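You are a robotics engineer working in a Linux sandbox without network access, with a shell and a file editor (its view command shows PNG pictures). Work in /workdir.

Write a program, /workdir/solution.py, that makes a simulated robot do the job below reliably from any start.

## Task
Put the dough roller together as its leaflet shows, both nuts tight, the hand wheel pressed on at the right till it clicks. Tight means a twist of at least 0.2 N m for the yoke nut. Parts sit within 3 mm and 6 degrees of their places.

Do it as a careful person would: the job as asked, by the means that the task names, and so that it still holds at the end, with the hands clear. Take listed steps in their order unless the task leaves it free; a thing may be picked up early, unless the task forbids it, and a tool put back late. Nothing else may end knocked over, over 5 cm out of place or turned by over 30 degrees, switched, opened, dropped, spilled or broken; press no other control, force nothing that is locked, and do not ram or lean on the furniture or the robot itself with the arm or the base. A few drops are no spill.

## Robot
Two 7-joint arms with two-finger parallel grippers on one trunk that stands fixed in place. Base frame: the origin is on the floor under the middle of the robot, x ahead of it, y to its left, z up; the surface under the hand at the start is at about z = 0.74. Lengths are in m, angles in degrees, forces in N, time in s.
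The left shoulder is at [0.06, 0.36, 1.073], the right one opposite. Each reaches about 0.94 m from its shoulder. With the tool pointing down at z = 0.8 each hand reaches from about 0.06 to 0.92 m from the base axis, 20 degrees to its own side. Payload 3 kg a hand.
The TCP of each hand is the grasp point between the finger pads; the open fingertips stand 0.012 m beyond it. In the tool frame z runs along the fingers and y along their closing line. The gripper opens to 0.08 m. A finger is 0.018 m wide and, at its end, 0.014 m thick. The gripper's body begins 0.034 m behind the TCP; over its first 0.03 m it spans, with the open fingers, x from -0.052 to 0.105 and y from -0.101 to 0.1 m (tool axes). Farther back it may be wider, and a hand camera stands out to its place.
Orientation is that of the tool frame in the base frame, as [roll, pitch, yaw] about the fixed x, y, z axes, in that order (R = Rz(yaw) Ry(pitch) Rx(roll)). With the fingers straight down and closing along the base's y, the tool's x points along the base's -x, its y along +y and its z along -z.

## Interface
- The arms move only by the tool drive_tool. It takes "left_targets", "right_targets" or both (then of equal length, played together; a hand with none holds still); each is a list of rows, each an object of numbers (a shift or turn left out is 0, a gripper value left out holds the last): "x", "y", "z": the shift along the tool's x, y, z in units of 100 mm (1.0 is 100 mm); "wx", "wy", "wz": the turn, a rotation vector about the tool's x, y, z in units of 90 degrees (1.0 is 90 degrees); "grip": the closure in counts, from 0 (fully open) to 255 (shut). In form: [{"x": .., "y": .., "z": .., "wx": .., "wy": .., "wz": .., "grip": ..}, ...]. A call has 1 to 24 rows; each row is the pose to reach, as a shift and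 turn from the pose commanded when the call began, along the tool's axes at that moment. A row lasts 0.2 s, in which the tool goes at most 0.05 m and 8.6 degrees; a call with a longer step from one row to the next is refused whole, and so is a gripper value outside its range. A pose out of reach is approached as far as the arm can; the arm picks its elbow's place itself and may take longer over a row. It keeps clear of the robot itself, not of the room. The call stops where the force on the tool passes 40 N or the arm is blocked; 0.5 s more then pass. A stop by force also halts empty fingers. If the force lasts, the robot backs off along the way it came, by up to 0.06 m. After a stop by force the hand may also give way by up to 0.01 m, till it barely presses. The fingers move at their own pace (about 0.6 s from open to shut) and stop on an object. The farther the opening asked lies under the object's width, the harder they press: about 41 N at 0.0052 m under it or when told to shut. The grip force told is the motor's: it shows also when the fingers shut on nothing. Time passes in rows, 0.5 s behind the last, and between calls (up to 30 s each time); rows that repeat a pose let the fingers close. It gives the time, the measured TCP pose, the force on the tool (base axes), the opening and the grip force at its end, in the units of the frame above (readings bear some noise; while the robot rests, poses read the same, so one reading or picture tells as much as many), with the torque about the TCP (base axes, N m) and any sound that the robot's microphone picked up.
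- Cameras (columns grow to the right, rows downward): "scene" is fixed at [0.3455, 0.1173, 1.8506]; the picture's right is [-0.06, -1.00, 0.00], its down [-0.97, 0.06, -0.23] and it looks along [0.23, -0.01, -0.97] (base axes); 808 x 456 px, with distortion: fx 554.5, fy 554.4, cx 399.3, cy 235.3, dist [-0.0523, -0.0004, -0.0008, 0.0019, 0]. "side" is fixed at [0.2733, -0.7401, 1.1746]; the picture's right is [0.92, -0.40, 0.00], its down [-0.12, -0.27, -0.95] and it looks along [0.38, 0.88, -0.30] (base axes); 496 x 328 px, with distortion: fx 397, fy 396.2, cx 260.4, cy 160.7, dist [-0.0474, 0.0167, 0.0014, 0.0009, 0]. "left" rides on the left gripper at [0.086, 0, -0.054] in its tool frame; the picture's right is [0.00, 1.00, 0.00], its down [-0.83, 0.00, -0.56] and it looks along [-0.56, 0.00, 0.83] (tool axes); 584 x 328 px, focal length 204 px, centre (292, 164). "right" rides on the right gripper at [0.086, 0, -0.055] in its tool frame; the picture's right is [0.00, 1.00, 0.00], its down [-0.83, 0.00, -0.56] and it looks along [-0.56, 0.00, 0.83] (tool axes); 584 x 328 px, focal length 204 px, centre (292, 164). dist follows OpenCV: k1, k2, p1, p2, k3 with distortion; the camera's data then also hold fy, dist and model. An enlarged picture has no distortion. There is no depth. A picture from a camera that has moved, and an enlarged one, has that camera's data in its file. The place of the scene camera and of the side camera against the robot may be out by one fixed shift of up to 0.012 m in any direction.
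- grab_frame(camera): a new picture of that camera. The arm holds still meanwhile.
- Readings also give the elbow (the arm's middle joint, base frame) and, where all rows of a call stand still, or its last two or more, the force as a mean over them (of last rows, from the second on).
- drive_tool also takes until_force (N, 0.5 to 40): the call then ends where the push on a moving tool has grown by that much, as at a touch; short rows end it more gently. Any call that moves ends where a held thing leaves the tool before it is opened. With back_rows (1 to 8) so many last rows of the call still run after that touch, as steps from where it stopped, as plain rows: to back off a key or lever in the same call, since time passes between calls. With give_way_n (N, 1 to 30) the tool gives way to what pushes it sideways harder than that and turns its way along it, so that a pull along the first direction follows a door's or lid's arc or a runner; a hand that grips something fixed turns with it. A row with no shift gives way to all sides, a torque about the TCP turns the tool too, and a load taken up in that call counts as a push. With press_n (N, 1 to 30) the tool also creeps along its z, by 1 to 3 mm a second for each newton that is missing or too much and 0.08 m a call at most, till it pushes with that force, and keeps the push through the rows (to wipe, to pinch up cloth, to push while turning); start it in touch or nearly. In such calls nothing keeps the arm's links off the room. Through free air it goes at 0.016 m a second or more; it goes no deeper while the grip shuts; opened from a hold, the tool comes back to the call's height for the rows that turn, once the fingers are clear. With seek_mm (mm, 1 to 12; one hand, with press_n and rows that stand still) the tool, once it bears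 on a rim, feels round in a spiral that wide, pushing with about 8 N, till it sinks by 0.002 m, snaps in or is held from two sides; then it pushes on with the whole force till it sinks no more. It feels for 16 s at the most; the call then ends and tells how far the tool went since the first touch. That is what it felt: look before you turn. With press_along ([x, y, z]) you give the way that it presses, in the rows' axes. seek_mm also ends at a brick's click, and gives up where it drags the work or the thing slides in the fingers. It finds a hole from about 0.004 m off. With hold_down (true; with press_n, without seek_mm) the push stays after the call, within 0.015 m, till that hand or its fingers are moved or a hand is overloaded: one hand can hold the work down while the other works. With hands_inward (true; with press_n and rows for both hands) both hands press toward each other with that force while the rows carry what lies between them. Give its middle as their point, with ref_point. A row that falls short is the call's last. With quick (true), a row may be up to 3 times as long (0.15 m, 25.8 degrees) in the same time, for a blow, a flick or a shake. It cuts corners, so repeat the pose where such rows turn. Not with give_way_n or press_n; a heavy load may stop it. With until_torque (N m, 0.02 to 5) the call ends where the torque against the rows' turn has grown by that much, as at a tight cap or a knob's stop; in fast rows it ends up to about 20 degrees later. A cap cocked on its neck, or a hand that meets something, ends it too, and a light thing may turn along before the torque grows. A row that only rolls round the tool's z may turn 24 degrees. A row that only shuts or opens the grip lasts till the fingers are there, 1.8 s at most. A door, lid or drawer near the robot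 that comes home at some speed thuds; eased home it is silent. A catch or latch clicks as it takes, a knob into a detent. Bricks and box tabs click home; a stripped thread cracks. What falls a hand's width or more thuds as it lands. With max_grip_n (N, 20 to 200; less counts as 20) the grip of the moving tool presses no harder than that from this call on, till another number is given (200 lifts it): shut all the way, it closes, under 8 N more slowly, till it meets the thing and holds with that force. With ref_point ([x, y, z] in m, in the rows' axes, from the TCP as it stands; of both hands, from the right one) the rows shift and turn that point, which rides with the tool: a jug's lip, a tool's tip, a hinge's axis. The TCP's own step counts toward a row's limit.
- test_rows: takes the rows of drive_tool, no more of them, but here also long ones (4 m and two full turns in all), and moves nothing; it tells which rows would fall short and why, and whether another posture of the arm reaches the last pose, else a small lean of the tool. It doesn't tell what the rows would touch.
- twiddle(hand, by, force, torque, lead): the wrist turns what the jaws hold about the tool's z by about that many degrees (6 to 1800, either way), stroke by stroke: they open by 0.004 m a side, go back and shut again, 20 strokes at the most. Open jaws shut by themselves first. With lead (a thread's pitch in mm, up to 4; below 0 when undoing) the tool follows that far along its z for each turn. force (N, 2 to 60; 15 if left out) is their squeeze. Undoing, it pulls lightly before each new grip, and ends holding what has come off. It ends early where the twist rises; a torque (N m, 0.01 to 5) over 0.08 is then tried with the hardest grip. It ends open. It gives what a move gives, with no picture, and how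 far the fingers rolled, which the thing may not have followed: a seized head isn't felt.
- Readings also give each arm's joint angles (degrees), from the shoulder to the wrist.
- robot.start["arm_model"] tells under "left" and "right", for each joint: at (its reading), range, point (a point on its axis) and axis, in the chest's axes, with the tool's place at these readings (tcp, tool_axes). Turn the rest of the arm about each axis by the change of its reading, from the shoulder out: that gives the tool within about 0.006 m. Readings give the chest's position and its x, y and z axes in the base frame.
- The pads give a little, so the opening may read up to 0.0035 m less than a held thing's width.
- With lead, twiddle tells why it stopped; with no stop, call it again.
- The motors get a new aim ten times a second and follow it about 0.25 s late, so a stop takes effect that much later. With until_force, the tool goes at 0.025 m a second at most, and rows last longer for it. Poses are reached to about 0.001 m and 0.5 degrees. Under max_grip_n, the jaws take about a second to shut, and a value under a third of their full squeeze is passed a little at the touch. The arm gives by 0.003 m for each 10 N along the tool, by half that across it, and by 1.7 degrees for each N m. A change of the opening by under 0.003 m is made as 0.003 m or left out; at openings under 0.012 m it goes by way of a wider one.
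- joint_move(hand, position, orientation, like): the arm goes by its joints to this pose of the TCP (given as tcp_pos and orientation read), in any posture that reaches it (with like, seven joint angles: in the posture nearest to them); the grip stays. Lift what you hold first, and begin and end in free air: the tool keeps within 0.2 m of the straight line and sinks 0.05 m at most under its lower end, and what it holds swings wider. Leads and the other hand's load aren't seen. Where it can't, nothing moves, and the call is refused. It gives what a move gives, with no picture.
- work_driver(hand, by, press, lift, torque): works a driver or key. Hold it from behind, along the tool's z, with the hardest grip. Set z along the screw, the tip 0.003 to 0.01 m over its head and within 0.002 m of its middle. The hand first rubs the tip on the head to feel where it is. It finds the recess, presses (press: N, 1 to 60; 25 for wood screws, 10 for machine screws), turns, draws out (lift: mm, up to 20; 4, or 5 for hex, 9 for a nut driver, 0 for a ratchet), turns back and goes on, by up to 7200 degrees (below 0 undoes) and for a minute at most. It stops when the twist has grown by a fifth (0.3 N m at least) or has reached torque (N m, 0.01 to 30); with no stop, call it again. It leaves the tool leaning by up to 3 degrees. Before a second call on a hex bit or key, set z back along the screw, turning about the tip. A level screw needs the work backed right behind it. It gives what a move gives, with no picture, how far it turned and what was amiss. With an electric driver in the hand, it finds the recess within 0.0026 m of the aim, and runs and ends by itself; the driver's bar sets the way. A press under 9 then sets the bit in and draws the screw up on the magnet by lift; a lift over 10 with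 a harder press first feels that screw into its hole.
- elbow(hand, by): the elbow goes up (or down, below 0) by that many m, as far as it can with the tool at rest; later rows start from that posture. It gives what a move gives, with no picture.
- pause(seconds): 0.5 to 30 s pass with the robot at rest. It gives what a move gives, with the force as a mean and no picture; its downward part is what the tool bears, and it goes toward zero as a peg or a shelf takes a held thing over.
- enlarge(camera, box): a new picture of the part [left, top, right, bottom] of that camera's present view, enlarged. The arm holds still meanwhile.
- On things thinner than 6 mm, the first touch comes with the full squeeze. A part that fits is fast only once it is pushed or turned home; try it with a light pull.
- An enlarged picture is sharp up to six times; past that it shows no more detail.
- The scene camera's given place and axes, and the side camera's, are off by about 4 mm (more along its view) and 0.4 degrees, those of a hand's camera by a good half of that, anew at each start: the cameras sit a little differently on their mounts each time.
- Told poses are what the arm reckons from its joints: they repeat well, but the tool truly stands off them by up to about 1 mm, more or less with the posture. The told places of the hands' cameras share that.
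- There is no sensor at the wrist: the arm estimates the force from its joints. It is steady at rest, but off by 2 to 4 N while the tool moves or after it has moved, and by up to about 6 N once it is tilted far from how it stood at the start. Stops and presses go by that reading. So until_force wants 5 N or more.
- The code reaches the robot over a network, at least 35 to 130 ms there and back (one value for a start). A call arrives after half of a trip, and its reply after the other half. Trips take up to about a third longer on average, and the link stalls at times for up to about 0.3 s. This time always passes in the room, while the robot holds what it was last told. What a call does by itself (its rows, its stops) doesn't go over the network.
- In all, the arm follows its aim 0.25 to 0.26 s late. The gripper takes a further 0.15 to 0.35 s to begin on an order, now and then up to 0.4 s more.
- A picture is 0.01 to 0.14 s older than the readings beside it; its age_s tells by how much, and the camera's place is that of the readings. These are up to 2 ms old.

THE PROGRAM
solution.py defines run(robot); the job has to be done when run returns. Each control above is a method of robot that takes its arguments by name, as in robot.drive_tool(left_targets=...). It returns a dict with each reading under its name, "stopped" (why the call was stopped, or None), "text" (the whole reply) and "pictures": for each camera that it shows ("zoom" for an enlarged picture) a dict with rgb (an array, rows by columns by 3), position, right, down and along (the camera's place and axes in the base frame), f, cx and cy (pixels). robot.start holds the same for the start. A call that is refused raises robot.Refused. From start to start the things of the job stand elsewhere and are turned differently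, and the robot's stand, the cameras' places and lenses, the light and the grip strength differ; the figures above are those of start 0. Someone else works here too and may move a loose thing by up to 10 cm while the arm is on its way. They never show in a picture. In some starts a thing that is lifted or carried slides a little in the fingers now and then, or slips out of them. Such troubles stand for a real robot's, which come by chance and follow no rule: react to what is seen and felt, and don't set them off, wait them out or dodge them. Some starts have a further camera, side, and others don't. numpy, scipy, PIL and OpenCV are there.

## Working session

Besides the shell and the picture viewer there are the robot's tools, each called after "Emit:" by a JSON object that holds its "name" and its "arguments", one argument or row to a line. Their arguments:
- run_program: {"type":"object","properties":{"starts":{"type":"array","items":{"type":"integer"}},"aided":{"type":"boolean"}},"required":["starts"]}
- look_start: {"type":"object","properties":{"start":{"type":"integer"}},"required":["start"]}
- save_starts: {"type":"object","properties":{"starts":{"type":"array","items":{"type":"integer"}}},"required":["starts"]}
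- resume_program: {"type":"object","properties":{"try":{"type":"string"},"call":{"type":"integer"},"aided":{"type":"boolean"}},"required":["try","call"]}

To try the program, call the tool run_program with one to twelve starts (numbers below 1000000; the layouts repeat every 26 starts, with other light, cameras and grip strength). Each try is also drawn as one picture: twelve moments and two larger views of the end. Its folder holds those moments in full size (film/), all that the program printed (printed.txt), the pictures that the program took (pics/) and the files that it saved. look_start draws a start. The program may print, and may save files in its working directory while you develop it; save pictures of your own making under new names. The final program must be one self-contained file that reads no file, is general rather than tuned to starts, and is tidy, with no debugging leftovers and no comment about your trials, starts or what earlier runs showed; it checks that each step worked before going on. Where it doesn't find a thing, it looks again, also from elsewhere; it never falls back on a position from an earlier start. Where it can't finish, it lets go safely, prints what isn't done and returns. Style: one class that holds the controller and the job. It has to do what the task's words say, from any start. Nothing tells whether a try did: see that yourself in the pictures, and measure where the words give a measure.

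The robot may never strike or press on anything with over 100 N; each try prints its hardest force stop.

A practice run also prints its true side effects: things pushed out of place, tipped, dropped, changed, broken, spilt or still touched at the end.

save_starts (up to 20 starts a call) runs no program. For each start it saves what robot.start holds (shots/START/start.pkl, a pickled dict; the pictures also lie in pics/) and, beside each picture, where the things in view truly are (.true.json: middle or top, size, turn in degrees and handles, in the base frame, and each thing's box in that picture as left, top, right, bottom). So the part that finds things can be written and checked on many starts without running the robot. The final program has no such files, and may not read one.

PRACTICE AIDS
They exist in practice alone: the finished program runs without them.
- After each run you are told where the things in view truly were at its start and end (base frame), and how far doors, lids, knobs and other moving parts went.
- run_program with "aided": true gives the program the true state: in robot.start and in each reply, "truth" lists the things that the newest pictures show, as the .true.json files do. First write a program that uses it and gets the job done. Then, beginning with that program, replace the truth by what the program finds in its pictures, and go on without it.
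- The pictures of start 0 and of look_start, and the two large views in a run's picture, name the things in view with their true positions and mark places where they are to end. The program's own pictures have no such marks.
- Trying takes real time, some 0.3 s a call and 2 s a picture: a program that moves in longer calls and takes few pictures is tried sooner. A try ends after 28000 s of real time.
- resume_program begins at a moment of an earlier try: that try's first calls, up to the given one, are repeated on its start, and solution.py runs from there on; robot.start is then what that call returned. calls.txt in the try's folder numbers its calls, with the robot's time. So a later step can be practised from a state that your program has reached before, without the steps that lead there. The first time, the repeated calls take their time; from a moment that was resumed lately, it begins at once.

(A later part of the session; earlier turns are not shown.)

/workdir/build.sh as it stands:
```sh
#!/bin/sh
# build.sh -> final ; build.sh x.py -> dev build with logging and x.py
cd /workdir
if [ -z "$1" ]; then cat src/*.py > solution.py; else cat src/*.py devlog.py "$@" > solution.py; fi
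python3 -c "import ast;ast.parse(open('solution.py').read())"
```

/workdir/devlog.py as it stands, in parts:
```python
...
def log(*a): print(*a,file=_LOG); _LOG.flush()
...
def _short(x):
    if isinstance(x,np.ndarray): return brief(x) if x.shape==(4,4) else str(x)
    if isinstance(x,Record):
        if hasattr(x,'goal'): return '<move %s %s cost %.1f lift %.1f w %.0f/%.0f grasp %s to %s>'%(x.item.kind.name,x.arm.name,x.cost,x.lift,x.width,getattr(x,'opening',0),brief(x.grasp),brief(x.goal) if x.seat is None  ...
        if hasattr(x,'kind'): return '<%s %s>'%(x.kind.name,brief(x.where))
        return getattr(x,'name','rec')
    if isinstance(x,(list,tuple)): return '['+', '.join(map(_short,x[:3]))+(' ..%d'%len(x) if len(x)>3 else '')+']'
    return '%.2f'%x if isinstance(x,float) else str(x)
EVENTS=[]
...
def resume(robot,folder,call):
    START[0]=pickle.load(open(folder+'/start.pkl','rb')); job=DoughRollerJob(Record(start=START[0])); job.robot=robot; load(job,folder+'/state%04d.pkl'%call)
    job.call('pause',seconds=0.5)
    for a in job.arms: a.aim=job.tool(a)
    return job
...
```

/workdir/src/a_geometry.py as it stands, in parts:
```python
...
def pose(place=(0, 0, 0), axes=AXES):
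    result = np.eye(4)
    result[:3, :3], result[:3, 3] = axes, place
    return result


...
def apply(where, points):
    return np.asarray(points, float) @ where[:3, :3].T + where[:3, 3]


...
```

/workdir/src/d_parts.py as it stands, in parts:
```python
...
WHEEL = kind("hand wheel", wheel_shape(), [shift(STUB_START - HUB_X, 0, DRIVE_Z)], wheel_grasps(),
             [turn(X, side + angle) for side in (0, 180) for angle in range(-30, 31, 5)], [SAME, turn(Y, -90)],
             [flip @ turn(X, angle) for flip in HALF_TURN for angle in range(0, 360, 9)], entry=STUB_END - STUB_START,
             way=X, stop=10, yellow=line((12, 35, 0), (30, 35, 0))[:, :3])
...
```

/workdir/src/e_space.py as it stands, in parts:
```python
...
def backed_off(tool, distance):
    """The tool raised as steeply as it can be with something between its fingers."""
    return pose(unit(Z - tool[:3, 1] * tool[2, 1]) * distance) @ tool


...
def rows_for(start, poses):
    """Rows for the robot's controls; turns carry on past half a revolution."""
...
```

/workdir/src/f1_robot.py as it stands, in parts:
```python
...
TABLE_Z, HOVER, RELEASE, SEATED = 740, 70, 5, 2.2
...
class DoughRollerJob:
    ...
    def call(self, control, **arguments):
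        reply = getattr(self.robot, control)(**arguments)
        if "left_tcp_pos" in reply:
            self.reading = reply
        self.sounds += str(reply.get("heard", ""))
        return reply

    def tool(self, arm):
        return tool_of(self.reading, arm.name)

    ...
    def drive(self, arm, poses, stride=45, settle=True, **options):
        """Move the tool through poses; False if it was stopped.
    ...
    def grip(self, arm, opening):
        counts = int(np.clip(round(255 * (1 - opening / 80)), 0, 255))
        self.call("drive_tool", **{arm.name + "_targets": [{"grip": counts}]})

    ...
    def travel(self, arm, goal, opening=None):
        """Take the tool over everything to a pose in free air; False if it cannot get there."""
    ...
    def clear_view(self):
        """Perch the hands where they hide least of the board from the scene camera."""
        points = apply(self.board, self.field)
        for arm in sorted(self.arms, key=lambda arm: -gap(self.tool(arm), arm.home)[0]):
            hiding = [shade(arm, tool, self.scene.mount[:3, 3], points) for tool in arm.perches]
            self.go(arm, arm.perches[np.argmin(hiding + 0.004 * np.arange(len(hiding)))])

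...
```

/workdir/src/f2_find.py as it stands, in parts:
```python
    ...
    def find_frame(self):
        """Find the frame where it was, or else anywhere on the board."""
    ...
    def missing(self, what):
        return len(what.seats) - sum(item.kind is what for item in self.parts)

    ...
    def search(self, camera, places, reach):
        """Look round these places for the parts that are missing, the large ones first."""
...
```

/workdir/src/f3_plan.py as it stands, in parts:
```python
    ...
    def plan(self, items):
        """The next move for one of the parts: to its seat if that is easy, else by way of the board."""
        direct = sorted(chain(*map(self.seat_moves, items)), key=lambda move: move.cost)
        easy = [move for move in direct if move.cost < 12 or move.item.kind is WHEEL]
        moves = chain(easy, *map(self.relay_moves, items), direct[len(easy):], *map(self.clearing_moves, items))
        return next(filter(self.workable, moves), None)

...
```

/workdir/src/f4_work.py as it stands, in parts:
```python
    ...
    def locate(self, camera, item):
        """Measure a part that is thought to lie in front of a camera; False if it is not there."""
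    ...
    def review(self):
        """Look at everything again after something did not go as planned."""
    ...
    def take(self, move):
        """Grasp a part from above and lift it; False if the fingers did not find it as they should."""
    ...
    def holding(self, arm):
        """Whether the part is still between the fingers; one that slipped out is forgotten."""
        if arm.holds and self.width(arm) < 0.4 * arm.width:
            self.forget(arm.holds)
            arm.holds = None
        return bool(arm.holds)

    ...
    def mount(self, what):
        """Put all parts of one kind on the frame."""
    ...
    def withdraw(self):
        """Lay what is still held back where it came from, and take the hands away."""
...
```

```bash
cd /workdir; cat src/f2_find.py src/f3_plan.py
```

```text
    # -- finding things

    def calibrate(self, arm):
        """Find how a hand's camera sits on its mount, from the finger pads in its picture."""
        for backdrop in (None, *arm.perches[::3]):
            if backdrop is not None:
                self.travel(arm, backdrop)
            tool, pads = self.tool(arm), kind("pads", pad_shape(self.width(arm)))
            picture = self.picture(arm, tool[:3, 3], 60)
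            told, picture.fingers, sightings = picture.view, (), []
            for offset in product((-4, 0, 4), (-4, 0, 4), (-8, -4, 0, 4, 8)):
                picture.view = told @ shift(*offset)
                fit([picture], pads.shape, tool, np.zeros((6, 6)), (), (4, 2, 1, 0.5), (4, 4, 6, 0, 0, 0.3))
                sightings.append(Record(**vars(sighting([picture], pads, tool)), view=picture.view))
            best = max(sightings, key=lambda seen: seen.evidence)
            if best.share > (0.5 if backdrop is None else 0.35):
                arm.trim = inv(tool @ arm.mount) @ best.view
                return
        raise RuntimeError(f"the {arm.name} hand's camera does not show the fingers")

    def find_board(self):
        """The board's known size also tells how far off the scene camera is."""
        middle = self.board[:3, 3]
        for camera in self.outlooks(middle, 460):
            picture = self.picture(camera)
            told = picture.view
            guess = scan(picture, BOARD.shape, [self.board @ turn(Z, yaw) for yaw in range(-200, 20, 2)], 300, 6)[0][1]
            where = fit([picture], BOARD.shape, guess, np.diag((20, 20, 0, 0, 0, 3)), (), (20, 10, 5, 3),
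                        np.multiply((0, 0, 12, 0.4, 0.4, 0), camera is self.scene))
            if sighting([picture], BOARD, where).share > 0.35:
                camera.trim = camera.trim @ inv(told) @ picture.view
                self.board = self.frame = where @ turn(Z, 0 if where[:2, 1] @ where[:2, 3] > 0 else 180)
                self.field = list(product(range(-420, 421, 60), range(-180, 221, 50), [0]))
                self.leaflet = LEAFLET_ZONE, self.board @ shift(0, BOARD_SIZE[1] / 2 + 5, -BOARD_SIZE[2])
                return
        raise RuntimeError("the board with the parts was not found")

    def find_leaflet(self):
        """The leaflet is only in the way; while it is not found, the hands keep off all its ground."""
        guesses = [self.leaflet[1] @ shift(y=30) @ turn(Z, yaw) for yaw in range(-12, 13)]
        board = [(BOARD.shape, self.board)]
        for camera in self.outlooks(apply(self.board, (0, 130, 50))):
            picture = self.picture(camera, apply(self.board, (0, 260, 100)), 320)
            matches = scan(picture, LEAFLET.shape, guesses, 110, 3, board)
            seen = refit([picture], LEAFLET, distinct(matches, 3, 15, 4), (10, 0, 0, 2), board, (8, 4, 3))
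            if seen.share > 0.2 and (inv(self.leaflet[1]) @ seen.where)[1, 3] > -5:
                self.leaflet = leaflet_shape(8), seen.where
                return

    def find_frame(self):
        """Find the frame where it was, or else anywhere on the board."""
        for camera in self.outlooks(self.frame[:3, 3]):
            picture = self.picture(camera, self.frame[:3, 3], 260)
            guesses = [self.frame @ turn(Z, yaw) for yaw in range(0, 180, 4)]
            match = scan(picture, FRAME.shape, guesses, 220, 3, [self.leaflet])[0]
            seen = likeliest([self.measure_frame(camera, guess) for guess in distinct([match, (0, self.frame)], 2, 15, 4)])
            if seen.share > 0.3:
                self.frame = seen.where
                return
        raise RuntimeError("the frame was not found")

    def measure_frame(self, camera, guess):
        """Fit the frame, with what is already on it, near a guessed pose."""
        picture = self.picture(camera, apply(guess, (0, 0, 60)), 150)
        slack = (4, 0 if camera is self.scene else 2, 0, 3)
        sightings = []
        for flip in HALF_TURN:
            guesses = [guess @ flip @ turn(Z, yaw) for yaw in range(-4, 5, 2)]
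            rough = scan(picture, FRAME.shape, guesses, 25, 1.5)[0][1]
            seated = [(item.kind.shape, rough @ item.seat) for item in self.parts if item.seat is not None]
            sightings.append(refit([picture], FRAME, [rough], slack, seated, (4, 2, 1, 0.8)))
        fitted = any(item.seat is not None for item in self.parts)
        return min(sightings, key=lambda seen: gap(seen.where, self.frame)[1]) if fitted else likeliest(sightings)

    def align_scene(self):
        """Correct the scene camera by where a hand's camera sees the frame."""
        for arm in islice(self.viewpoints(apply(self.frame, (0, 0, 65)), 270), 4):
            before, close = self.frame, self.measure_frame(arm, self.frame)
            self.find_frame()
            if close.share > 0.4 and np.less(gap(before, self.frame), (2, 1)).all() and gap(before, close.where)[1] < 3:
                change = close.where @ inv(self.frame)
                self.scene.trim = inv(self.scene.mount) @ change @ self.scene.mount @ self.scene.trim
                self.frame, self.board = close.where, change @ self.board
                self.leaflet = self.leaflet[0], change @ self.leaflet[1]
                return
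        raise RuntimeError("no hand's camera could see the frame")

    def level_at(self, place):
        """The height of what a part lying there rests on."""
        if (abs(apply(inv(self.frame), place)[:2]) < BASE_CORNER[:2]).all():
            return self.frame[2, 3] + BASE_CORNER[2]
        local = apply(inv(self.board), place)
        if any((abs(local - RACKS[roller.name]) < (20, 8, 8)).all() for roller in (DRIVE, PRESSURE)):
            return self.board[2, 3] + 2
        return self.board[2, 3] - (0 if (abs(local[:2]) < BOARD_SIZE[:2] / 2 + 2).all() else BOARD_SIZE[2])

    def missing(self, what):
        return len(what.seats) - sum(item.kind is what for item in self.parts)

    def leads(self, what, pictures, places, reach):
        """Yield rough poses in which a part of this kind may be, the likeliest first."""
        if what.name in RACKS:
            yield self.board @ pose(RACKS[what.name])
        known = [(TOWERS, self.frame), (CHOCKS, self.board), self.leaflet, *self.bodies()[1:]]
        grain, matches = max(1.5, what.shape.radius / 30), []
        for picture, place in zip(pictures, places):
            if what.shape.radius < 30:
                matches += busy_spots(picture, place + Z * 15, reach, known)
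            else:
                matches += scan(picture, what.shape, lyings(what, place, place[2], grain), reach, grain, known)
        yield from distinct(sorted(matches, key=lambda match: -match[0]), 10, 20, 360)

    def search(self, camera, places, reach):
        """Look round these places for the parts that are missing, the large ones first."""
        pictures = [self.picture(camera, place, reach + 60) for place in places]
        for what in filter(self.missing, BY_SIZE):
            sightings = []
            for rough in self.leads(what, pictures, places, reach):
                picture = self.picture(camera, rough[:3, 3], what.shape.radius + 30)
                seen = recognise(picture, what, rough, self.level_at, self.sight_blocks())
                if convincing(picture, seen) and not self.spoken_for(seen, sightings):
                    sightings.append(seen)
                if sum(seen.share > 0.45 or seen.evidence > 60 for seen in sightings) == self.missing(what):
                    break
            sightings.sort(key=lambda seen: -seen.share)
            self.parts += [part(what, seen.where) for seen in sightings[:self.missing(what)]]

    def spoken_for(self, seen, sightings):
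        """Whether a place is taken by another part, or was found empty from close by."""
        place = seen.where[:3, 3]
        bodies = [*self.bodies()[1:], *((other.kind.shape, other.where) for other in sightings)]
        return (any(touches(body, apply(inv(where), [place]), 3) for body, where in bodies)
                or any(what is seen.kind and norm(place - spot) < 5 for what, spot in self.mirages))

    def find_parts(self):
        """Search the board and the table round it, with the hands' cameras too if need be."""
        places = apply(self.board, list(product(range(-375, 376, 250), (-95, 140), [0])))
        self.clear_view()
        self.search(self.scene, places, 175)
        for place in places:
            if not any(map(self.missing, STEPS)):
                return
            for arm in islice(self.viewpoints(place, 330), 1):
                self.search(arm, [place], 160)

    # -- planning

    def pick_costs(self, grasps, where, ground):
        """For each arm the cost of each grasp on a part lying so, and the openings to come with."""
        tools = where @ grasps.tools
        strains = np.array([strain(arm, tools, ground) for arm in self.arms])
        costs, openings = np.full(len(tools), np.inf), np.zeros(len(tools))
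        for index in np.flatnonzero(np.isfinite(strains).any(0)):
            width = grasps.widths[index]
            for room, penalty in ((16, 0), (10, 0.5), (6, 1.5)):
                if costs[index] > penalty:
                    cost = penalty + crowding(ground, hand_way(tools[index], width, room))[0]
                    costs[index], openings[index] = min((costs[index], openings[index]), (cost, width + room))
        return strains + costs + grasps.costs, openings

    def placings(self, what, grasps, targets, costs, ground):
        """The ways to bring a part to a target, the easiest first; `costs` are by arm and grasp.

        A target holds poses of the part that differ only in place and heading, with their costs.
        """
        table = [np.empty((0, 5))]
        for number, target in enumerate(targets):
            suited = (lowest(target.poses[0] @ grasps.tools) > self.board[2, 3] + 1) & (grasps.fits | (target.seat is None))
            for side, arm in enumerate(self.arms):
                usable = np.flatnonzero(np.isfinite(costs[side]) & suited)
                usable = usable[np.argsort(costs[side, usable])[:max(40, 60000 // len(target.poses))]]
                total = (target.costs[:, None] + costs[side, usable]
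                         + strain(arm, target.poses[:, None] @ grasps.tools[usable], ground))
                spots, columns = np.nonzero(np.isfinite(total))
                table.append(np.c_[total[spots, columns], np.tile((number, side), (len(spots), 1)), spots, usable[columns]])
        table = np.vstack(table)

        def surcharge(row):
            number, side, spot, index = table[row, 1:].astype(int)
            target, grasp, width = targets[number], grasps.tools[index], grasps.widths[index]
            arm, goal, seating = self.arms[side], target.poses[spot], target.seat is not None
            run_up = (0, 12, 24) if seating and what is WHEEL else (0,)
            points = np.vstack([hand_way(goal @ shift(x) @ grasp, width, RELEASE) for x in run_up])
            cost, lift = crowding(ground, points, what.fall * seating)
            if np.isfinite(cost) and not arm.holds and touches(what.shape, apply(grasp, hand_points(width + 4)), 1.0):
                cost = np.inf
            glancing = max(0, (goal @ grasp @ arm.mount)[2, 2] + 0.7) * 12 * seating
            return cost + glancing, Record(arm=arm, grasps=grasps, index=index, grasp=grasp, width=width,
                                           lift=lift, goal=goal, seat=target.seat)

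        for cost, _, move in ranked(table[:, 0], surcharge):
            move.cost = cost
            yield move

    def moves(self, item, grasps, targets, ground, count):
        """Some different ways to take a part from where it lies to a target, the easiest first."""
        costs, openings = self.pick_costs(grasps, item.where, ground)
        moves = list(islice(varied(self.placings(item.kind, grasps, targets, costs, ground)), count))
        for move in moves:
            move.item, move.opening = item, openings[move.index]
        return moves

    def seat_targets(self, what):
        taken = [item.seat[:3, 3] for item in self.parts if item.kind is what and item.seat is not None]
        return [Record(poses=np.array([self.frame @ seat @ alike]), costs=np.zeros(1), seat=seat @ alike)
                for seat in what.seats if all(norm(seat[:3, 3] - place) > 10 for place in taken)
                for alike in what.alike]

    def board_targets(self, what, rests, ground, avoid=0, berth=0):
        """Free spots on the board, at a cost that tells how easily the part goes on from there."""
        spots = apply(self.board, [(x, y, 0) for x in range(-340, 341, 40) for y in range(-135, 136, 30)])
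        disc = np.vstack([arc((0, 0, 0), 2, share, spacing=0.1)[:, :3] for share in np.linspace(0.1, 1, 10)])
        spots = [spot for spot in spots if norm(spot - avoid) > berth]
        places = np.array([pose(spot) @ turn(Z, yaw) for spot in spots for yaw in range(0, 360, 30)])
        room = np.repeat([-np.minimum(clearances(ground, spot + disc * 110)[-1] + 30, 0).mean() / 10 for spot in spots], 12)
        free = np.tile(what.grasps.costs, (2, 1))
        finishes = islice(self.placings(what, what.grasps, self.seat_targets(what), free, ground), 150)
        finishes = {(move.arm.name, move.index): move for move in reversed(list(finishes))}.values()
        targets = []
        for rest in rests:
            flat = resting(what.shape, rest, (0, 0), 0)
            footprint = apply(flat, skin([what.shape.bounds + [[-8], [8]]], 9)) * (1, 1, 0)
            fits = np.array([abs(clearances(ground, apply(place, footprint))).max() < 2 for place in places])
            lying = places[fits] @ flat
            onward = [15 + misturn(what, rest) / 6 + norm(lying[:, :3, 3] - self.frame[:3, 3], axis=1) / 200]
            onward += [move.cost + strain(move.arm, lying @ move.grasp, ground) for move in finishes if lowest(flat @ move.grasp) > 1]
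            targets += [Record(poses=places[fits] @ resting(what.shape, tilt @ rest, (0, 0), 0), seat=None,
                               costs=np.min(onward, axis=0) + room[fits] + cost) for tilt, cost in what.tilts if fits.any()]
        return targets

    def parking_targets(self, ground):
        """Where the wheel stands still: in its cradle, or with the handle's weight against the frame's base."""
        places = [self.board @ pose(RACKS[WHEEL.name]) @ half for half in ANY_HALF_TURN]
        for yaw, flip in product(range(0, 360, 90), (SAME, turn(Y, 180))):
            length, depth = BASE_CORNER[1::-1] if yaw % 180 else BASE_CORNER[:2]
            places.append(self.frame @ turn(Z, yaw) @ shift(0, -depth - 31.5, 40) @ flip @ shift(length - 15))
        places = [place for place in places if abs(apply(inv(self.board), place[:3, 3])[1]) < 140]
        return [Record(poses=np.array([place @ turn(X, angle)]), costs=np.array([move.cost]), seat=None)
                for place in places
                for move in self.moves(part(WHEEL, place), WHEEL.grasps, self.seat_targets(WHEEL), ground, 1)
                for angle in (0, -15, 15)]

    def drag_targets(self, item, without):
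        """Places along a roller's axis to which the way is free."""
        ground = height_map(self.board[:3, 3], self.board[2, 3], self.bodies(item, *without))
        points = np.vstack([arc((x, 0, 0), 0, 19 if abs(x) < 66 else 7, spacing=4)[:, :3] for x in range(-92, 113, 4)])
        points = points[points[:, 2] > -14]
        poses = [item.where @ shift(x) for way in (-1, 1) for x in takewhile(
            lambda x: headroom(ground, apply(item.where @ shift(x), points))[1] > 0, way * np.arange(15, 76, 15))]
        return [Record(poses=np.array([where]), costs=np.zeros(1), seat=None) for where in poses]

    def relay_targets(self, what, rests, ground):
        """Where a part can be laid down in between; worked out once for each height map."""
        targets = []
        for rest in rests[:1] if what is WHEEL else rests:
            key = what.name, what is WHEEL or rest.tobytes()
            if key not in ground.targets:
                ground.targets[key] = (self.parking_targets(ground) if what is WHEEL
                                       else self.board_targets(what, [rest], ground))
            targets += ground.targets[key]
        return targets

    def effort(self, item, ground):
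        """How hard it is to get a part to its seat in one move or in two, else how far off it lies."""
        what = item.kind
        for move in self.moves(item, what.grasps, self.seat_targets(what), ground, 1):
            return move.cost
        targets = self.relay_targets(what, better_rests(item) or what.rests[:1], ground)
        remoteness = min(norm(item.where[:3, 3] - arm.shoulder) for arm in self.arms)
        return 25 + min((move.cost for move in self.moves(item, what.grasps, targets, ground, 1)), default=remoteness / 3)

    def relay_moves(self, item, without=()):
        """Yield moves that leave a part better placed, the surer kinds of move first."""
        what, ground = item.kind, self.ground(item, *without)
        effort, same = self.effort(item, ground), [rest_of(what, item.where)]
        ways = [(what.grasps, better_rests(item)), (what.grasps, same),
                (drag_grasps(what), None) if what.spin is X else (rough_grasps(what, item.where), same)]
        for grasps, rests in ways:
            if rests:
                moves = self.moves(item, grasps, self.relay_targets(what, rests, ground), ground, 6)
            else:
                moves = [move for target in (self.drag_targets(item, without) if rests is None else ())
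                         for move in self.moves(item, grasps, [target], ground, 2)]
            for move in moves:
                move.onward = self.effort(part(what, settled(what, move.goal, self.board[2, 3])), ground)
            moves = [move for move in moves if move.onward < effort - 3]
            yield from sorted(moves, key=lambda move: move.cost + move.onward / 2)

    def seat_moves(self, item, without=()):
        return self.moves(item, item.kind.grasps, self.seat_targets(item.kind), self.ground(item, *without), 8)

    def clearing_moves(self, item):
        """Yield moves that take a loose neighbour away where that frees a part."""
        place = item.where[:3, 3]
        others = [other for other in self.loose() if other is not item and other.kind is not WHEEL]
        others = sorted(others, key=lambda other: norm(other.where[:3, 3] - place) - other.kind.shape.radius)[:4]
        for group in chain(combinations(others, 1), combinations(others[:3], 2)):
            if any(map(self.workable, chain(self.seat_moves(item, group), self.relay_moves(item, group)))):
                other, ground = group[0], self.ground(group[0])
                berth = max(170, norm(other.where[:3, 3] - place) + 50)
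                targets = self.board_targets(other.kind, [rest_of(other.kind, other.where)], ground, place, berth)
                for grasps in (other.kind.grasps, rough_grasps(other.kind, other.where)):
                    yield from self.moves(other, grasps, targets, ground, 3)

    def shunned(self, arm, tool):
        """Whether the arm has already failed at much the same pose."""
        return any(other is arm and np.less(gap(tool, failed), (6, 12)).all() for other, failed in self.setbacks)

    def workable(self, move):
        """Ask the robot whether the arm really gets to the part and on to its goal."""
        arm = move.arm
        pick, place = move.item.where @ move.grasp, shift(z=move.lift) @ move.goal @ move.grasp
        if self.shunned(arm, pick) or self.shunned(arm, place):
            return False
        self.make_way(arm)
        ground, points = self.ground(), hand_points(move.opening)
        there = route(arm, arm.aim, backed_off(pick, HOVER), ground, points)
        onward = route(arm, pick, shift(z=50) @ place, ground, points) if move.grasps.lifts else [pick]
        return self.in_reach(arm, [*thinned(there, 10), pick, *thinned(onward, 12), place])

    def plan(self, items):
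        """The next move for one of the parts: to its seat if that is easy, else by way of the board."""
        direct = sorted(chain(*map(self.seat_moves, items)), key=lambda move: move.cost)
        easy = [move for move in direct if move.cost < 12 or move.item.kind is WHEEL]
        moves = chain(easy, *map(self.relay_moves, items), direct[len(easy):], *map(self.clearing_moves, items))
        return next(filter(self.workable, moves), None)

    def plan_held(self, move, attempt):
        """A new goal for a part in the hand: a seat once more, then the board, or else where it came from."""
        arm, item, what, ground = move.arm, move.item, move.item.kind, self.ground()
        if attempt or move.seat is None:
            self.setbacks.append((arm, shift(z=move.lift) @ move.goal @ move.grasp))
        grasps = grasp_set([(arm.grasp, arm.width + 0.7, 0, True)])
        costs = np.array([[0 if other is arm else np.inf] for other in self.arms])
        again = move.seat is not None and attempt < (3 if what is WHEEL else 1)
        spots = self.relay_targets(what, what.rests, ground)
        for spot in spots:
            spot.poses = shift(z=2) @ spot.poses
        moves = chain(*(islice(self.placings(what, grasps, targets, costs, ground), 300)
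                        for targets in (self.seat_targets(what) * again, spots)))
        changes = next((new for new in moves if not self.shunned(arm, shift(z=new.lift) @ new.goal @ new.grasp)),
                       Record(goal=item.where, seat=None))
        return Record(**{**vars(move), **vars(changes)})
```

```bash
cd /workdir; cat src/f4_work.py
```

```text
    # -- handling

    def locate(self, camera, item):
        """Measure a part that is thought to lie in front of a camera; False if it is not there."""
        what, others = item.kind, self.sight_blocks(item)
        picture = self.picture(camera, item.where[:3, 3], what.shape.radius + 25)
        slack = (3, 0.7, 4, 4) if what is WHEEL else FLAT if lies_flat(what, item.where) else LOOSE
        if afar(picture, item.where):
            slack = PLANAR
        turned = [pose(item.where[:3, 3], (turn(Z, angle) @ item.where)[:3, :3]) for angle in (0, -8, 8)]
        matches = scan(picture, what.shape, turned, 12, max(0.9, what.shape.radius / 60))
        seen = refit([picture], what, [item.where, *distinct(matches, 3, 2.5)], slack, others)
        unmoved = np.less(gap(seen.where, item.where), (4, 4)).all() and seen.share > 0.2 and seen.evidence > 30
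        if unmoved and slack is PLANAR:
            return True
        seen = clearly_better(best_twin([picture], seen, slack, others), recognise(picture, what, item.where, self.level_at, others))
        if unmoved or convincing(picture, seen):
            item.where = seen.where
        return item.where is seen.where

    def forget(self, item):
        self.parts = [other for other in self.parts if other is not item]

    def review(self):
        """Look at everything again after something did not go as planned."""
        self.find_frame()
        for item in self.loose():
            if not self.locate(self.scene, item):
                self.forget(item)
        self.find_parts()
        self.mirages = []

    def inspect(self, what):
        """Look from close by at the loose parts of a kind for which no move was found."""
        self.setbacks = []
        for item in self.loose():
            for arm in islice(self.viewpoints(item.where[:3, 3], 250), item.kind is what):
                if not self.locate(arm, item):
                    self.forget(item)

    def take(self, move):
        """Grasp a part from above and lift it; False if the fingers did not find it as they should."""
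        arm, item = move.arm, move.item
        tool = item.where @ move.grasp
        self.drive(arm, [backed_off(tool, HOVER - 20)])
        if self.feel(arm, tool, 5) < 3 and not self.flipped(arm):
            self.grip(arm, 0)
            if -2.5 - move.grasps.play < self.width(arm) - move.width < 1.5:
                arm.holds, arm.grasp, arm.width = item, inv(item.where) @ self.tool(arm), self.width(arm)
                arm.grasp = move.grasp @ pose((inv(move.grasp) @ arm.grasp)[:3, 3] * (1, 0, 1))
                if not move.grasps.lifts or self.feel(arm, shift(z=30) @ self.tool(arm), 5, 16) < 10:
                    return self.holding(arm)
                self.feel(arm, tool)
                arm.holds = None
            self.grip(arm, move.opening)
        self.drive(arm, [backed_off(self.tool(arm), HOVER)], 20)
        return False

    def holding(self, arm):
        """Whether the part is still between the fingers; one that slipped out is forgotten."""
        if arm.holds and self.width(arm) < 0.4 * arm.width:
            self.forget(arm.holds)
            arm.holds = None
        return bool(arm.holds)

    def let_go(self, arm, opened=False):
        if not opened:
            self.grip(arm, self.width(arm) + RELEASE + 1)
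        arm.holds = None
        self.drive(arm, [backed_off(self.tool(arm), HOVER)], 20)

    def set_down(self, move):
        """Lay the held part on the board, or drag it there."""
        arm, item = move.arm, move.item
        if not move.grasps.lifts:
            self.feel(arm, move.goal @ arm.grasp, 4, 20)
        elif not (self.travel(arm, shift(z=45) @ move.goal @ arm.grasp) and self.holding(arm)):
            return False
        else:
            self.sight_held(arm)
            if self.feel(arm, shift(z=-2) @ move.goal @ arm.grasp, 3, 7) > 12:
                return False
        if not self.holding(arm):
            return False
        item.where = settled(item.kind, self.tool(arm) @ inv(arm.grasp), self.board[2, 3])
        self.let_go(arm)
        return self.locate(arm, item)

    def sight_held(self, arm):
        """Measure the held part, which may have slid or swivelled between the pads; give the picture if it shows."""
        what, tool, others = arm.holds.kind, self.tool(arm), self.bodies()
        held, axes = tool @ inv(arm.grasp), tool[:3, [2, 0, 1]]
        picture = self.picture(arm, held[:3, 3] - Z * 8, what.shape.radius + 18)
        slid = [tool @ shift(x, 0, z) @ turn(Y, angle) @ inv(arm.grasp)
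                for x, z, angle in product((0, -5, 5), (0, 5, 10, -5), (0, -9, 9))]
        wobble = 2 if what is WHEEL else 0.4
        seen = clearly_better(refit([picture], what, [held], (0.7, 0.5, wobble, 1.5), others, axes=axes),
                              refit([picture], what, slid, (2, 0.5, 2 * wobble, 4), others, axes=axes))
        if seen.share > 0.2:
            arm.grasp = inv(seen.where) @ tool
            return picture
        return None

    def sight(self, arm):
        """Measure the held part and the frame in the same pictures; False if either does not show."""
        close = self.holding(arm) and self.sight_held(arm)
        held = arm.holds and (arm.holds.kind.shape, self.tool(arm) @ inv(arm.grasp))
        return bool(close) and self.follow_frame([close, self.picture(arm)], [*self.bodies()[1:], held])

    def follow_frame(self, pictures, others):
        """Fit the frame, which may have been nudged, in a hand camera's pictures; False if it is gone."""
        seen = refit(pictures, FRAME, [self.frame], (1.5, 0.7, 0.1, 0.3), others)
        nudged = refit(pictures, FRAME, [self.frame], (5, 0.7, 0.1, 2.5), others, (10, 5, 3, 1.5, 0.8))
        if nudged.evidence > 50:
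            seen = clearly_better(seen, nudged)
        if seen.share > 0.2 and seen.evidence > 10:
            self.frame = seen.where
        return seen.share > 0.2 or seen.evidence > -15

    def on_way(self, move, distance, offset=(0, 0, 0)):
        """The part's pose this far short of its seat."""
        return self.frame @ pose(move.item.kind.way * distance + offset) @ move.seat

    def insert(self, move):
        """Line the held part up with its guides and slide it in as far as it goes lightly."""
        arm, what = move.arm, move.item.kind
        clear = max(0, STUD_Z + 8 - height_range(what.shape, move.seat)[0])
        if not (self.travel(arm, shift(z=clear) @ self.on_way(move, 28 * (what is WHEEL)) @ arm.grasp) and self.sight(arm)):
            return False
        depth, jams = move.lift or -1.0, 0
        for offset in OFFSETS @ (Y, np.cross(what.way, Y)):
            if self.feel(arm, self.on_way(move, what.entry + 6) @ arm.grasp, 5) > 3 or not self.sight(arm):
                break
            self.drive(arm, [self.on_way(move, what.entry + 3, offset) @ arm.grasp])
            left = self.feel(arm, self.on_way(move, max(depth, what.entry - 7), offset) @ arm.grasp, 2)
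            if left < 3 and depth < what.entry - 7:
                left = self.feel(arm, self.on_way(move, depth, offset) @ arm.grasp, 3)
            short = (inv(self.frame @ move.seat) @ self.tool(arm) @ inv(arm.grasp))[:3, 3]
            if norm(short) < max(depth + 3, what.stop) and self.holding(arm) and (what is not NUT or self.start_thread(move)):
                return True
            self.drive(arm, [pose(self.frame[:3, :3] @ what.way * (what.entry + 6 - norm(short))) @ self.tool(arm)], 10)
            jams += norm(short) < what.entry - 14
            if jams > 2:
                break
        return False

    def nut_pose(self, arm):
        return self.tool(arm) @ inv(arm.grasp)

    def centre_nut(self, arm, height):
        """Aim the held nut upright at this height over the spot where the stud has put it."""
        attitude = turn(Z, heading((arm.aim @ inv(arm.grasp))[:2, 0]))
        self.drive(arm, [shift(*self.nut_pose(arm)[:2, 3], height) @ attitude @ arm.grasp], settle=False)

    def spin(self, arm, angle, **options):
        """Turn the hand clockwise about the axis of its nut; give the angle that it made."""
        nut = arm.aim @ inv(arm.grasp)
        self.drive(arm, [nut @ turn(Z, -angle * k / 8) @ arm.grasp for k in range(1, 9)], settle=False, **options)
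        return angle / 2 - wrap(heading((inv(nut) @ arm.aim @ inv(arm.grasp))[:2, 0]) + angle / 2)

    def stroke_for(self, move):
        """The angle at which the longest free stroke round a nut begins, and its length."""
        arm, ground, angles = move.arm, self.ground(move.item), np.arange(-330, 331, 6)
        nut = pose(self.on_way(move, 0)[:3, 3], self.nut_pose(arm)[:3, :3])
        tools = np.array([nut @ turn(Z, -angle) @ arm.grasp for angle in angles])
        rubs = [headroom(ground, apply(tool, PALM_SKIN))[1] < 1 for tool in tools]
        blocked = angles[np.isinf(strain(arm, tools, ground)) | rubs]
        first, last = blocked[blocked < 0].max(initial=-330), blocked[blocked > 0].min(initial=330)
        length = np.clip(last - first - 18, 40, STROKE)
        return (first + last - length) / 2, length

    def start_thread(self, move):
        """Turn a nut back and then forward on its stud, and try with a light pull whether the thread took."""
        arm, (back, stroke) = move.arm, self.stroke_for(move)
        self.centre_nut(arm, min(self.nut_pose(arm)[2, 3], self.on_way(move, THREAD_START)[2, 3]) - 1.5)
        turned = self.spin(arm, back) + self.spin(arm, stroke, until_torque=0.4)
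        height = self.nut_pose(arm)[2, 3]
        self.centre_nut(arm, height + 3.5)
        if self.nut_pose(arm)[2, 3] < height + 1.2:
            return True
        self.spin(arm, -turned)
        return False

    def screw(self, move):
        """Spin a nut down stroke by stroke till the twist holds up; the fingers end open.

        Friction in the wrist can end a stroke too, so an early stop has to come again and again.
        """
        arm, (back, stroke) = move.arm, self.stroke_for(move)
        top, bottom, lead, stops = self.nut_pose(arm)[2, 3], self.on_way(move, 0)[2, 3], 0, 0
        for _ in range(int(360 * (THREAD_START / PITCH + 2) / stroke) + 6):
            self.centre_nut(arm, max(top - lead, bottom))
            self.grip(arm, 40)
            overdue = lead > THREAD_START + 0.3
            if stops >= (2 if overdue else 5):
                return True
            self.spin(arm, back)
            self.grip(arm, 0)
            if abs(self.width(arm) - arm.width) > 2:
                break
            back = -self.spin(arm, stroke, until_torque=0.25 if overdue else 0.35)
            lead -= back * PITCH / 360
            stops = stops + 1 if "torque" in (self.reading["stopped"] or "") else 0
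        self.grip(arm, 40)
        return False

    def press(self, arm, most):
        """Push along the stub, a little harder each time, till the wheel clicks or so many N are reached."""
        way, rest = -self.frame[:3, 0], self.force(arm)
        for _ in range(24):
            if "snap" in self.sounds or (rest - self.force(arm)) @ way > most:
                break
            self.drive(arm, [pose(way * 1.3) @ arm.aim], settle=False)
        return "snap" in self.sounds

    def push_hub(self, item):
        """Press a wheel that hangs on the stub straight home with the shut fingertips."""
        ground, points = self.ground(), hand_points(0)
        out = max(0, apply(inv(self.frame @ WHEEL.seats[0]), item.where[:3, 3])[0])
        tools = self.frame @ WHEEL.seats[0] @ shift(out + RIM_X) @ hub_pushes()
        costs = [crowding(ground, apply(tool, points[points[:, 2] < -8]))[0] for tool in tools]
        costs = np.array([strain(arm, tools, ground) + costs for arm in self.arms])
        for side, index in np.transpose(np.unravel_index(costs.argsort(None)[:6], costs.shape)):
            arm, start = self.arms[side], pose(self.frame[:3, 0] * 7) @ tools[index]
            if np.isfinite(costs[side, index]) and self.travel(arm, backed_off(start, HOVER), 0):
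                if self.feel(arm, start, 5) < 3:
                    self.drive(arm, [pose(self.frame[:3, 0]) @ tools[index]], 3)
                    self.press(arm, 34)
                self.drive(arm, [start, backed_off(start, HOVER)], 15)
                break
        return "snap" in self.sounds

    def screw_again(self, move):
        arm, tool = move.arm, move.item.where @ move.grasp
        tight = self.travel(arm, backed_off(tool, HOVER), move.opening) and self.feel(arm, tool, 5) < 3 and self.screw(move)
        self.drive(arm, [backed_off(self.tool(arm), HOVER)], 20)
        return tight

    def check_seat(self, move):
        """How far from its seat a part that was let go is, in the frame's axes; None if it does not show."""
        item, what = move.item, move.item.kind
        for arm in chain([move.arm], islice(self.viewpoints(self.on_way(move, 0)[:3, 3], 220), 3)):
            picture = self.picture(arm, self.on_way(move, what.entry / 3)[:3, 3], what.shape.radius + 40)
            self.follow_frame([picture], [*self.bodies(item)[1:], (what.shape, self.on_way(move, 0))])
            guesses = [self.on_way(move, distance) for distance in np.arange(0, what.entry + 8, 3)]
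            seen = refit([picture], what, guesses, (1, 1, 1.5, 1.5), self.bodies(item))
            if what is WHEEL:
                seen = best_twin([picture], seen, (1, 1, 1.5, 1.5), self.bodies(item))
            item.where = seen.where
            miss = apply(inv(self.frame), seen.where[:3, 3]) - move.seat[:3, 3]
            if seen.share > 0.2 and norm(miss) < SEATED or seen.share > 0.3 and what.stop:
                return miss
        return miss if seen.share > 0.3 else None

    def fasten(self, move):
        """Finish with a part that is in its guides, let go of it, and check that it sits."""
        arm, item, what = move.arm, move.item, move.item.kind
        fast = self.screw(move) if what is NUT else self.press(arm, 20) if what is WHEEL else True
        self.let_go(arm, what is NUT)
        for _ in range(4):
            miss = self.check_seat(move)
            if miss is None:
                self.forget(item)
            elif fast and norm(miss) < SEATED + (what is WHEEL):
                item.seat = move.seat
            elif what.stop and norm(np.cross(miss, what.way)) < 3.5:
                fast = self.push_hub(item) if what is WHEEL else self.screw_again(move)
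                continue
            return item.seat is not None
        raise RuntimeError(f"the {what.name} does not go fast")

    def deliver(self, move):
        """Bring the held part to its goal; where that fails, look round and try another."""
        arm = move.arm
        for attempt in range(5):
            if move.seat is None and self.set_down(move):
                return True
            if move.seat is not None and self.insert(move):
                return self.fasten(move)
            if not self.holding(arm):
                return False
            self.review()
            move = self.plan_held(move, attempt)
        raise RuntimeError(f"the {arm.holds.kind.name} could not be put anywhere")

    def carry_out(self, move):
        """Look at a part from close by and make the move, unless it needs planning anew."""
        arm, item = move.arm, move.item
        planned = item.where @ move.grasp
        if not self.travel(arm, backed_off(planned, HOVER), move.opening):
            self.setbacks.append((arm, planned))
            return False
        if not self.locate(arm, item):
            self.forget(item)
            self.mirages.append((item.kind, item.where[:3, 3]))
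            self.setbacks.append((arm, planned))
            return False
        tool = item.where @ move.grasp
        way = hand_way(tool, move.width, move.opening - move.width)
        if np.greater(gap(planned, tool), (10, 12)).any() or headroom(self.ground(item), way)[0] < 0:
            return True
        if not self.take(move):
            self.setbacks.append((arm, tool))
            return False
        return self.deliver(move)

    # -- the leaflet's steps

    def to_do(self, what):
        return len(what.seats) - sum(item.kind is what and item.seat is not None for item in self.parts)

    def mount(self, what):
        """Put all parts of one kind on the frame."""
        dead_ends, self.sounds = 0, ""
        for _ in range(12 * len(what.seats)):
            move = self.plan([item for item in self.loose() if item.kind is what])
            dead_ends = 0 if move else dead_ends + 1
            if dead_ends > 3:
                break
            if not (move and self.carry_out(move)):
                self.review()
            if dead_ends > 1:
                self.inspect(what)
            if not self.to_do(what):
                return
        raise RuntimeError(f"a {what.name} could not be fitted")

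    def withdraw(self):
        """Lay what is still held back where it came from, and take the hands away."""
        for arm in self.arms:
            if self.holding(arm):
                self.go(arm, shift(z=45) @ arm.holds.where @ arm.grasp)
                self.feel(arm, shift(z=-2) @ arm.holds.where @ arm.grasp)
                self.let_go(arm)
        for arm in sorted(self.arms, key=lambda arm: -gap(self.tool(arm), arm.home)[0]):
            self.go(arm, arm.home)

    def run(self):
        try:
            for arm in self.arms:
                self.calibrate(arm)
            self.find_board()
            self.find_leaflet()
            self.find_frame()
            self.align_scene()
            self.find_parts()
            for what in STEPS:
                self.mount(what)
        except (RuntimeError, self.robot.Refused) as trouble:
            print(f"Stopped: {trouble}. Not fitted:", ", ".join(f"{self.to_do(what)} x {what.name}" for what in filter(self.to_do, STEPS)))
        else:
            print("The dough roller is put together.")
        self.withdraw()


def run(robot):
    DoughRollerJob(robot).run()
```

```bash
cd /workdir; cat > x31.py <<'EOF'
def run(robot):
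    job=resume(robot,'/workdir/runs/031_start28',603); w=[p for p in job.parts if p.kind is WHEEL][0]
    m=job.plan([w]); arm=m.arm; print(_short(m))
    job.travel(arm,backed_off(w.where@m.grasp,HOVER),m.opening); job.locate(arm,w); print(job.take(m))
    H=int(open('/workdir/tmp/H').read())
    T=arm.aim; d=job.board[:3,:3]@np.array([-1,-0.5,0])
    job.drive(arm,[pose(d*40+Z*H)@T])
    rows=rows_for(arm.aim,[pose(d*20*k)@arm.aim for k in range(1,6)]); rows[0]['grip']=200
    job.call('drive_tool',**{arm.name+'_targets':rows}); job.call('pause',seconds=6)
    arm.aim=job.tool(arm); job.grip(arm,0); print(job.holding(arm))
    try:
        job.review(); job.mount(WHEEL); print('ok')
    except Exception: log(traceback.format_exc()); print(traceback.format_exc()[-600:])
    job.withdraw(); print(' '.join(EVENTS))
EOF
echo 50 > tmp/H; ./build.sh x31.py
```

```text
(no output)
```

Emit:
{"name": "resume_program", "arguments": {
  "try": "031_start28",
  "call": 603
}}

```text
start 28: the program ran to its end; ended at 3311 s after 588 calls; force stops 0; side effects: none; picture: runs/038_start28/film.png
truly, at the start (base frame, m): roller frame middle [0.531, 0.069, 0.818], turned -3.0 degrees; drive roller middle [0.665, 0.336, 0.772], turned 0.0 degrees; pressure roller middle [0.595, 0.345, 0.772], turned 0.0 degrees; bronze bearing middle [0.616, 0.196, 0.763], turned 28.0 degrees; blue spacer middle [0.523, 0.403, 0.77], turned -27.0 degrees; roller yoke middle [0.553, -0.271, 0.758], turned 132.0 degrees; dough chute middle [0.413, 0.24, 0.759], turned 85.0 degrees; bronze bearing middle [0.415, 0.439, 0.763], turned 0.0 degrees; blue spacer middle [0.396, 0.013, 0.77], turned -137.0 degrees; roller yoke middle [0.47, -0.262, 0.758], turned -44.0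 degrees; dough chute middle [0.389, -0.202, 0.759], turned -92.0 degrees; yoke nut middle [0.518, -0.091, 0.759], turned 103.0 degrees; yoke nut middle [0.493, -0.18, 0.759], turned 111.0 degrees; hand wheel middle [0.646, -0.276, 0.792], turned 180.0 degrees; lid finial middle [0.84, 0.217, 1.386], turned -90.0 degrees; dough roller board middle [0.545, 0.07, 0.755], turned -90.0 degrees
truly, at the end (base frame, m): roller frame middle [0.53, 0.07, 0.818], turned -4.0 degrees; drive roller middle [0.54, 0.069, 0.818], turned 86.0 degrees; pressure roller middle [0.53, 0.07, 0.855], turned -94.0 degrees; blue spacer middle [0.456, 0.075, 0.837], turned 176.0 degrees; roller yoke middle [0.456, 0.074, 0.869], turned -4.0 degrees; dough chute middle [0.534, 0.118, 0.837], turned 177.0 degrees; bronze bearing middle [0.455, 0.074, 0.808], turned 176.0 degrees; blue spacer middle [0.605, 0.065, 0.837], turned -4.0 degrees; roller yoke middle [0.605, 0.065, 0.869], turned 177.0 degrees; dough chute middle [0.527, 0.021, 0.837], turned 177.0 degrees; yoke nut middle [0.457, 0.094, 0.882], turned 80.0 degrees; yoke nut middle [0.606, 0.084, 0.882], turned 8.0 degrees; hand wheel middle [1.109, -0.221, 0.78], turned -180.0 degrees
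<move hand wheel right cost 0.7 lift 0.0 w 11/27 grasp (23.4 35.0 4.8 | 180.0 -16.0 180.0) to S(101.8 0.0 66.7 | 25.0 0.0 0.0)>
True
False
Traceback (most recent call last):
  File "solution.py", line 2084, in run
    job.review(); job.mount(WHEEL); print('ok')
                  ~~~~~~~~~^^^^^^^
  File "solution.py", line 1940, in mount
    raise RuntimeError(f"a {what.name} could not be fitted")
RuntimeError: a hand wheel could not be fitted

review#777 plan#777 review#929 plan#929 review#1031 locate#1034 plan#1034 review#1189 plan#1189
```

```bash
cd /workdir; python3 lg.py 038_start28 2>/dev/null | cut -c1-200 | head -60
```

```text
<move hand wheel right cost 0.7 lift 0.0 w 11/27 to S(101.8 0.0 66.7 | 25.0 #604 L0.43/89 f0.1 f0.5 **review #622 t978** 
None cpu 0.0 #777 **review #777 t1551** 
None cpu 0.0 #929 **review #929 t2140** L0.03/-11 **locate FAILED cpu 6.** 
None cpu 0.0 #1034 **review #1034 t2651** 
None cpu 0.0 #1189
```

View /workdir/runs/038_start28/film.png

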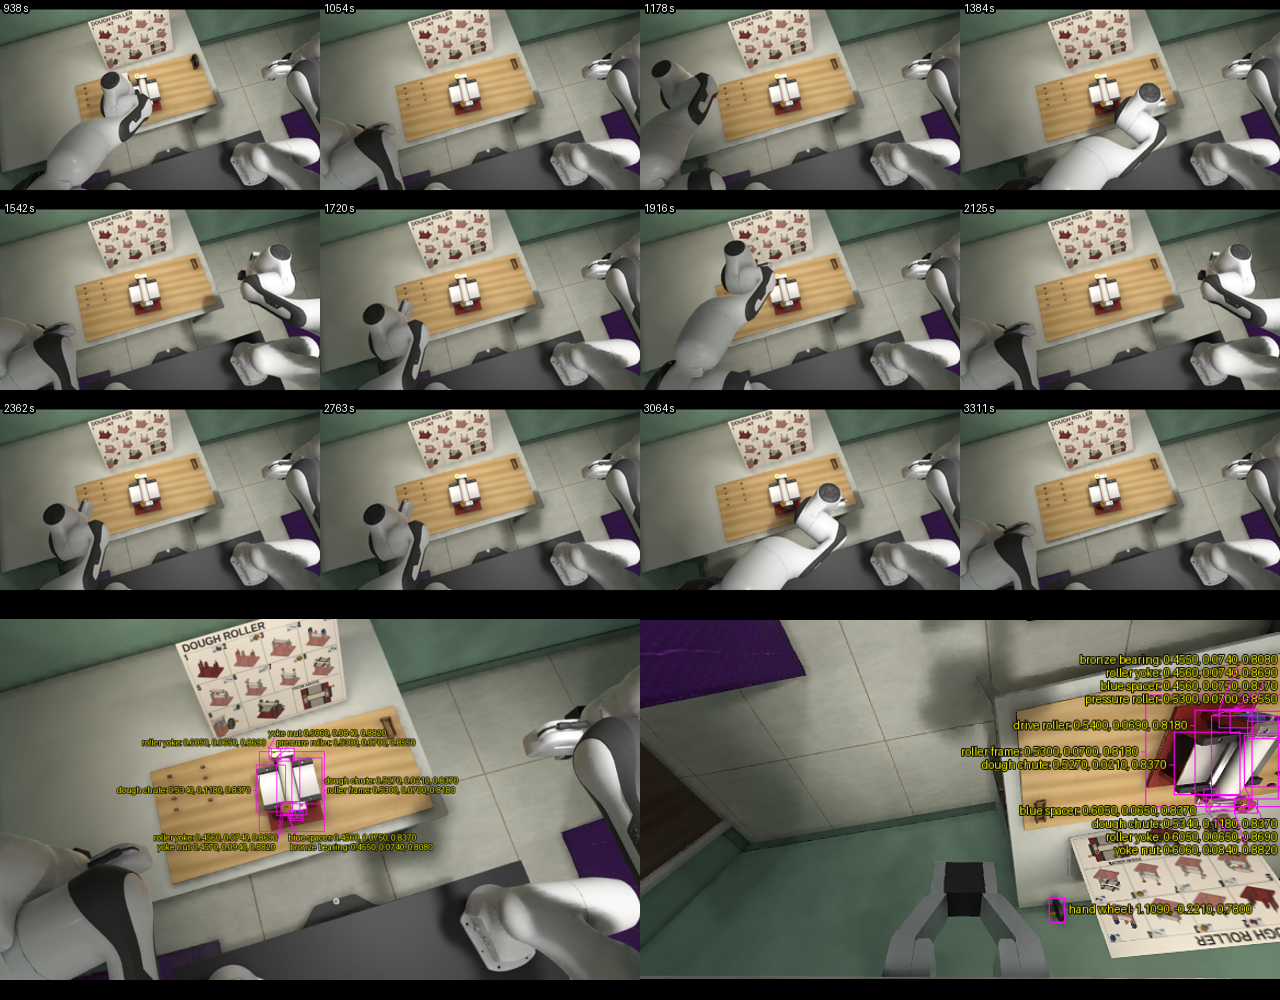

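```bash
cd /workdir; python3 - <<'EOF'
s=open('x31.py').read()
s=s.replace("job.review(); job.mount(WHEEL); print('ok')","""job.clear_view(); job.find_frame(); job.search(job.scene,apply(job.board, list(product(range(-375, 376, 250), (-95, 140), [0]))),175)
        if job.missing(WHEEL): print('lost'); return
        job.mount(WHEEL); print('ok')""")
open('x31.py','w').write(s)
EOF
echo 10 > tmp/H; ./build.sh x31.py
```

```text
(no output)
```

Emit:
{"name": "resume_program", "arguments": {
  "try": "031_start28",
  "call": 603
}}

```text
start 28: the program ran to its end; ended at 1193 s after 163 calls; force stops 0; side effects: none; picture: runs/039_start28/film.png
truly, at the start (base frame, m): roller frame middle [0.531, 0.069, 0.818], turned -3.0 degrees; drive roller middle [0.665, 0.336, 0.772], turned 0.0 degrees; pressure roller middle [0.595, 0.345, 0.772], turned 0.0 degrees; bronze bearing middle [0.616, 0.196, 0.763], turned 28.0 degrees; blue spacer middle [0.523, 0.403, 0.77], turned -27.0 degrees; roller yoke middle [0.553, -0.271, 0.758], turned 132.0 degrees; dough chute middle [0.413, 0.24, 0.759], turned 85.0 degrees; bronze bearing middle [0.415, 0.439, 0.763], turned 0.0 degrees; blue spacer middle [0.396, 0.013, 0.77], turned -137.0 degrees; roller yoke middle [0.47, -0.262, 0.758], turned -44.0 degrees; dough chute middle [0.389, -0.202, 0.759], turned -92.0 degrees; yoke nut middle [0.518, -0.091, 0.759], turned 103.0 degrees; yoke nut middle [0.493, -0.18, 0.759], turned 111.0 degrees; hand wheel middle [0.646, -0.276, 0.792], turned 180.0 degrees; lid finial middle [0.84, 0.217, 1.386], turned -90.0 degrees; dough roller board middle [0.545, 0.07, 0.755], turned -90.0 degrees
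truly, at the end (base frame, m): roller frame middle [0.529, 0.069, 0.818], turned -4.0 degrees; drive roller middle [0.536, 0.069, 0.818], turned 85.0 degrees; pressure roller middle [0.529, 0.07, 0.855], turned -94.0 degrees; blue spacer middle [0.453, 0.075, 0.837], turned 176.0 degrees; roller yoke middle [0.455, 0.074, 0.869], turned -5.0 degrees; dough chute middle [0.533, 0.117, 0.837], turned 176.0 degrees; bronze bearing middle [0.453, 0.075, 0.808], turned 176.0 degrees; blue spacer middle [0.604, 0.064, 0.837], turned -4.0 degrees; roller yoke middle [0.604, 0.063, 0.869], turned 176.0 degrees; dough chute middle [0.525, 0.021, 0.837], turned 176.0 degrees; yoke nut middle [0.455, 0.094, 0.882], turned 79.0 degrees; yoke nut middle [0.605, 0.082, 0.882], turned 7.0 degrees; hand wheel middle [0.638, 0.06, 0.818], turned -95.0 degrees
<move hand wheel right cost 0.7 lift 0.0 w 11/27 grasp (23.4 35.0 4.8 | 180.0 -16.0 180.0) to S(101.8 0.0 66.7 | 25.0 0.0 0.0)>
True
False
ok
travel#667 insert#667 review#682 travel#683 insert#683 review#694 press#735
```

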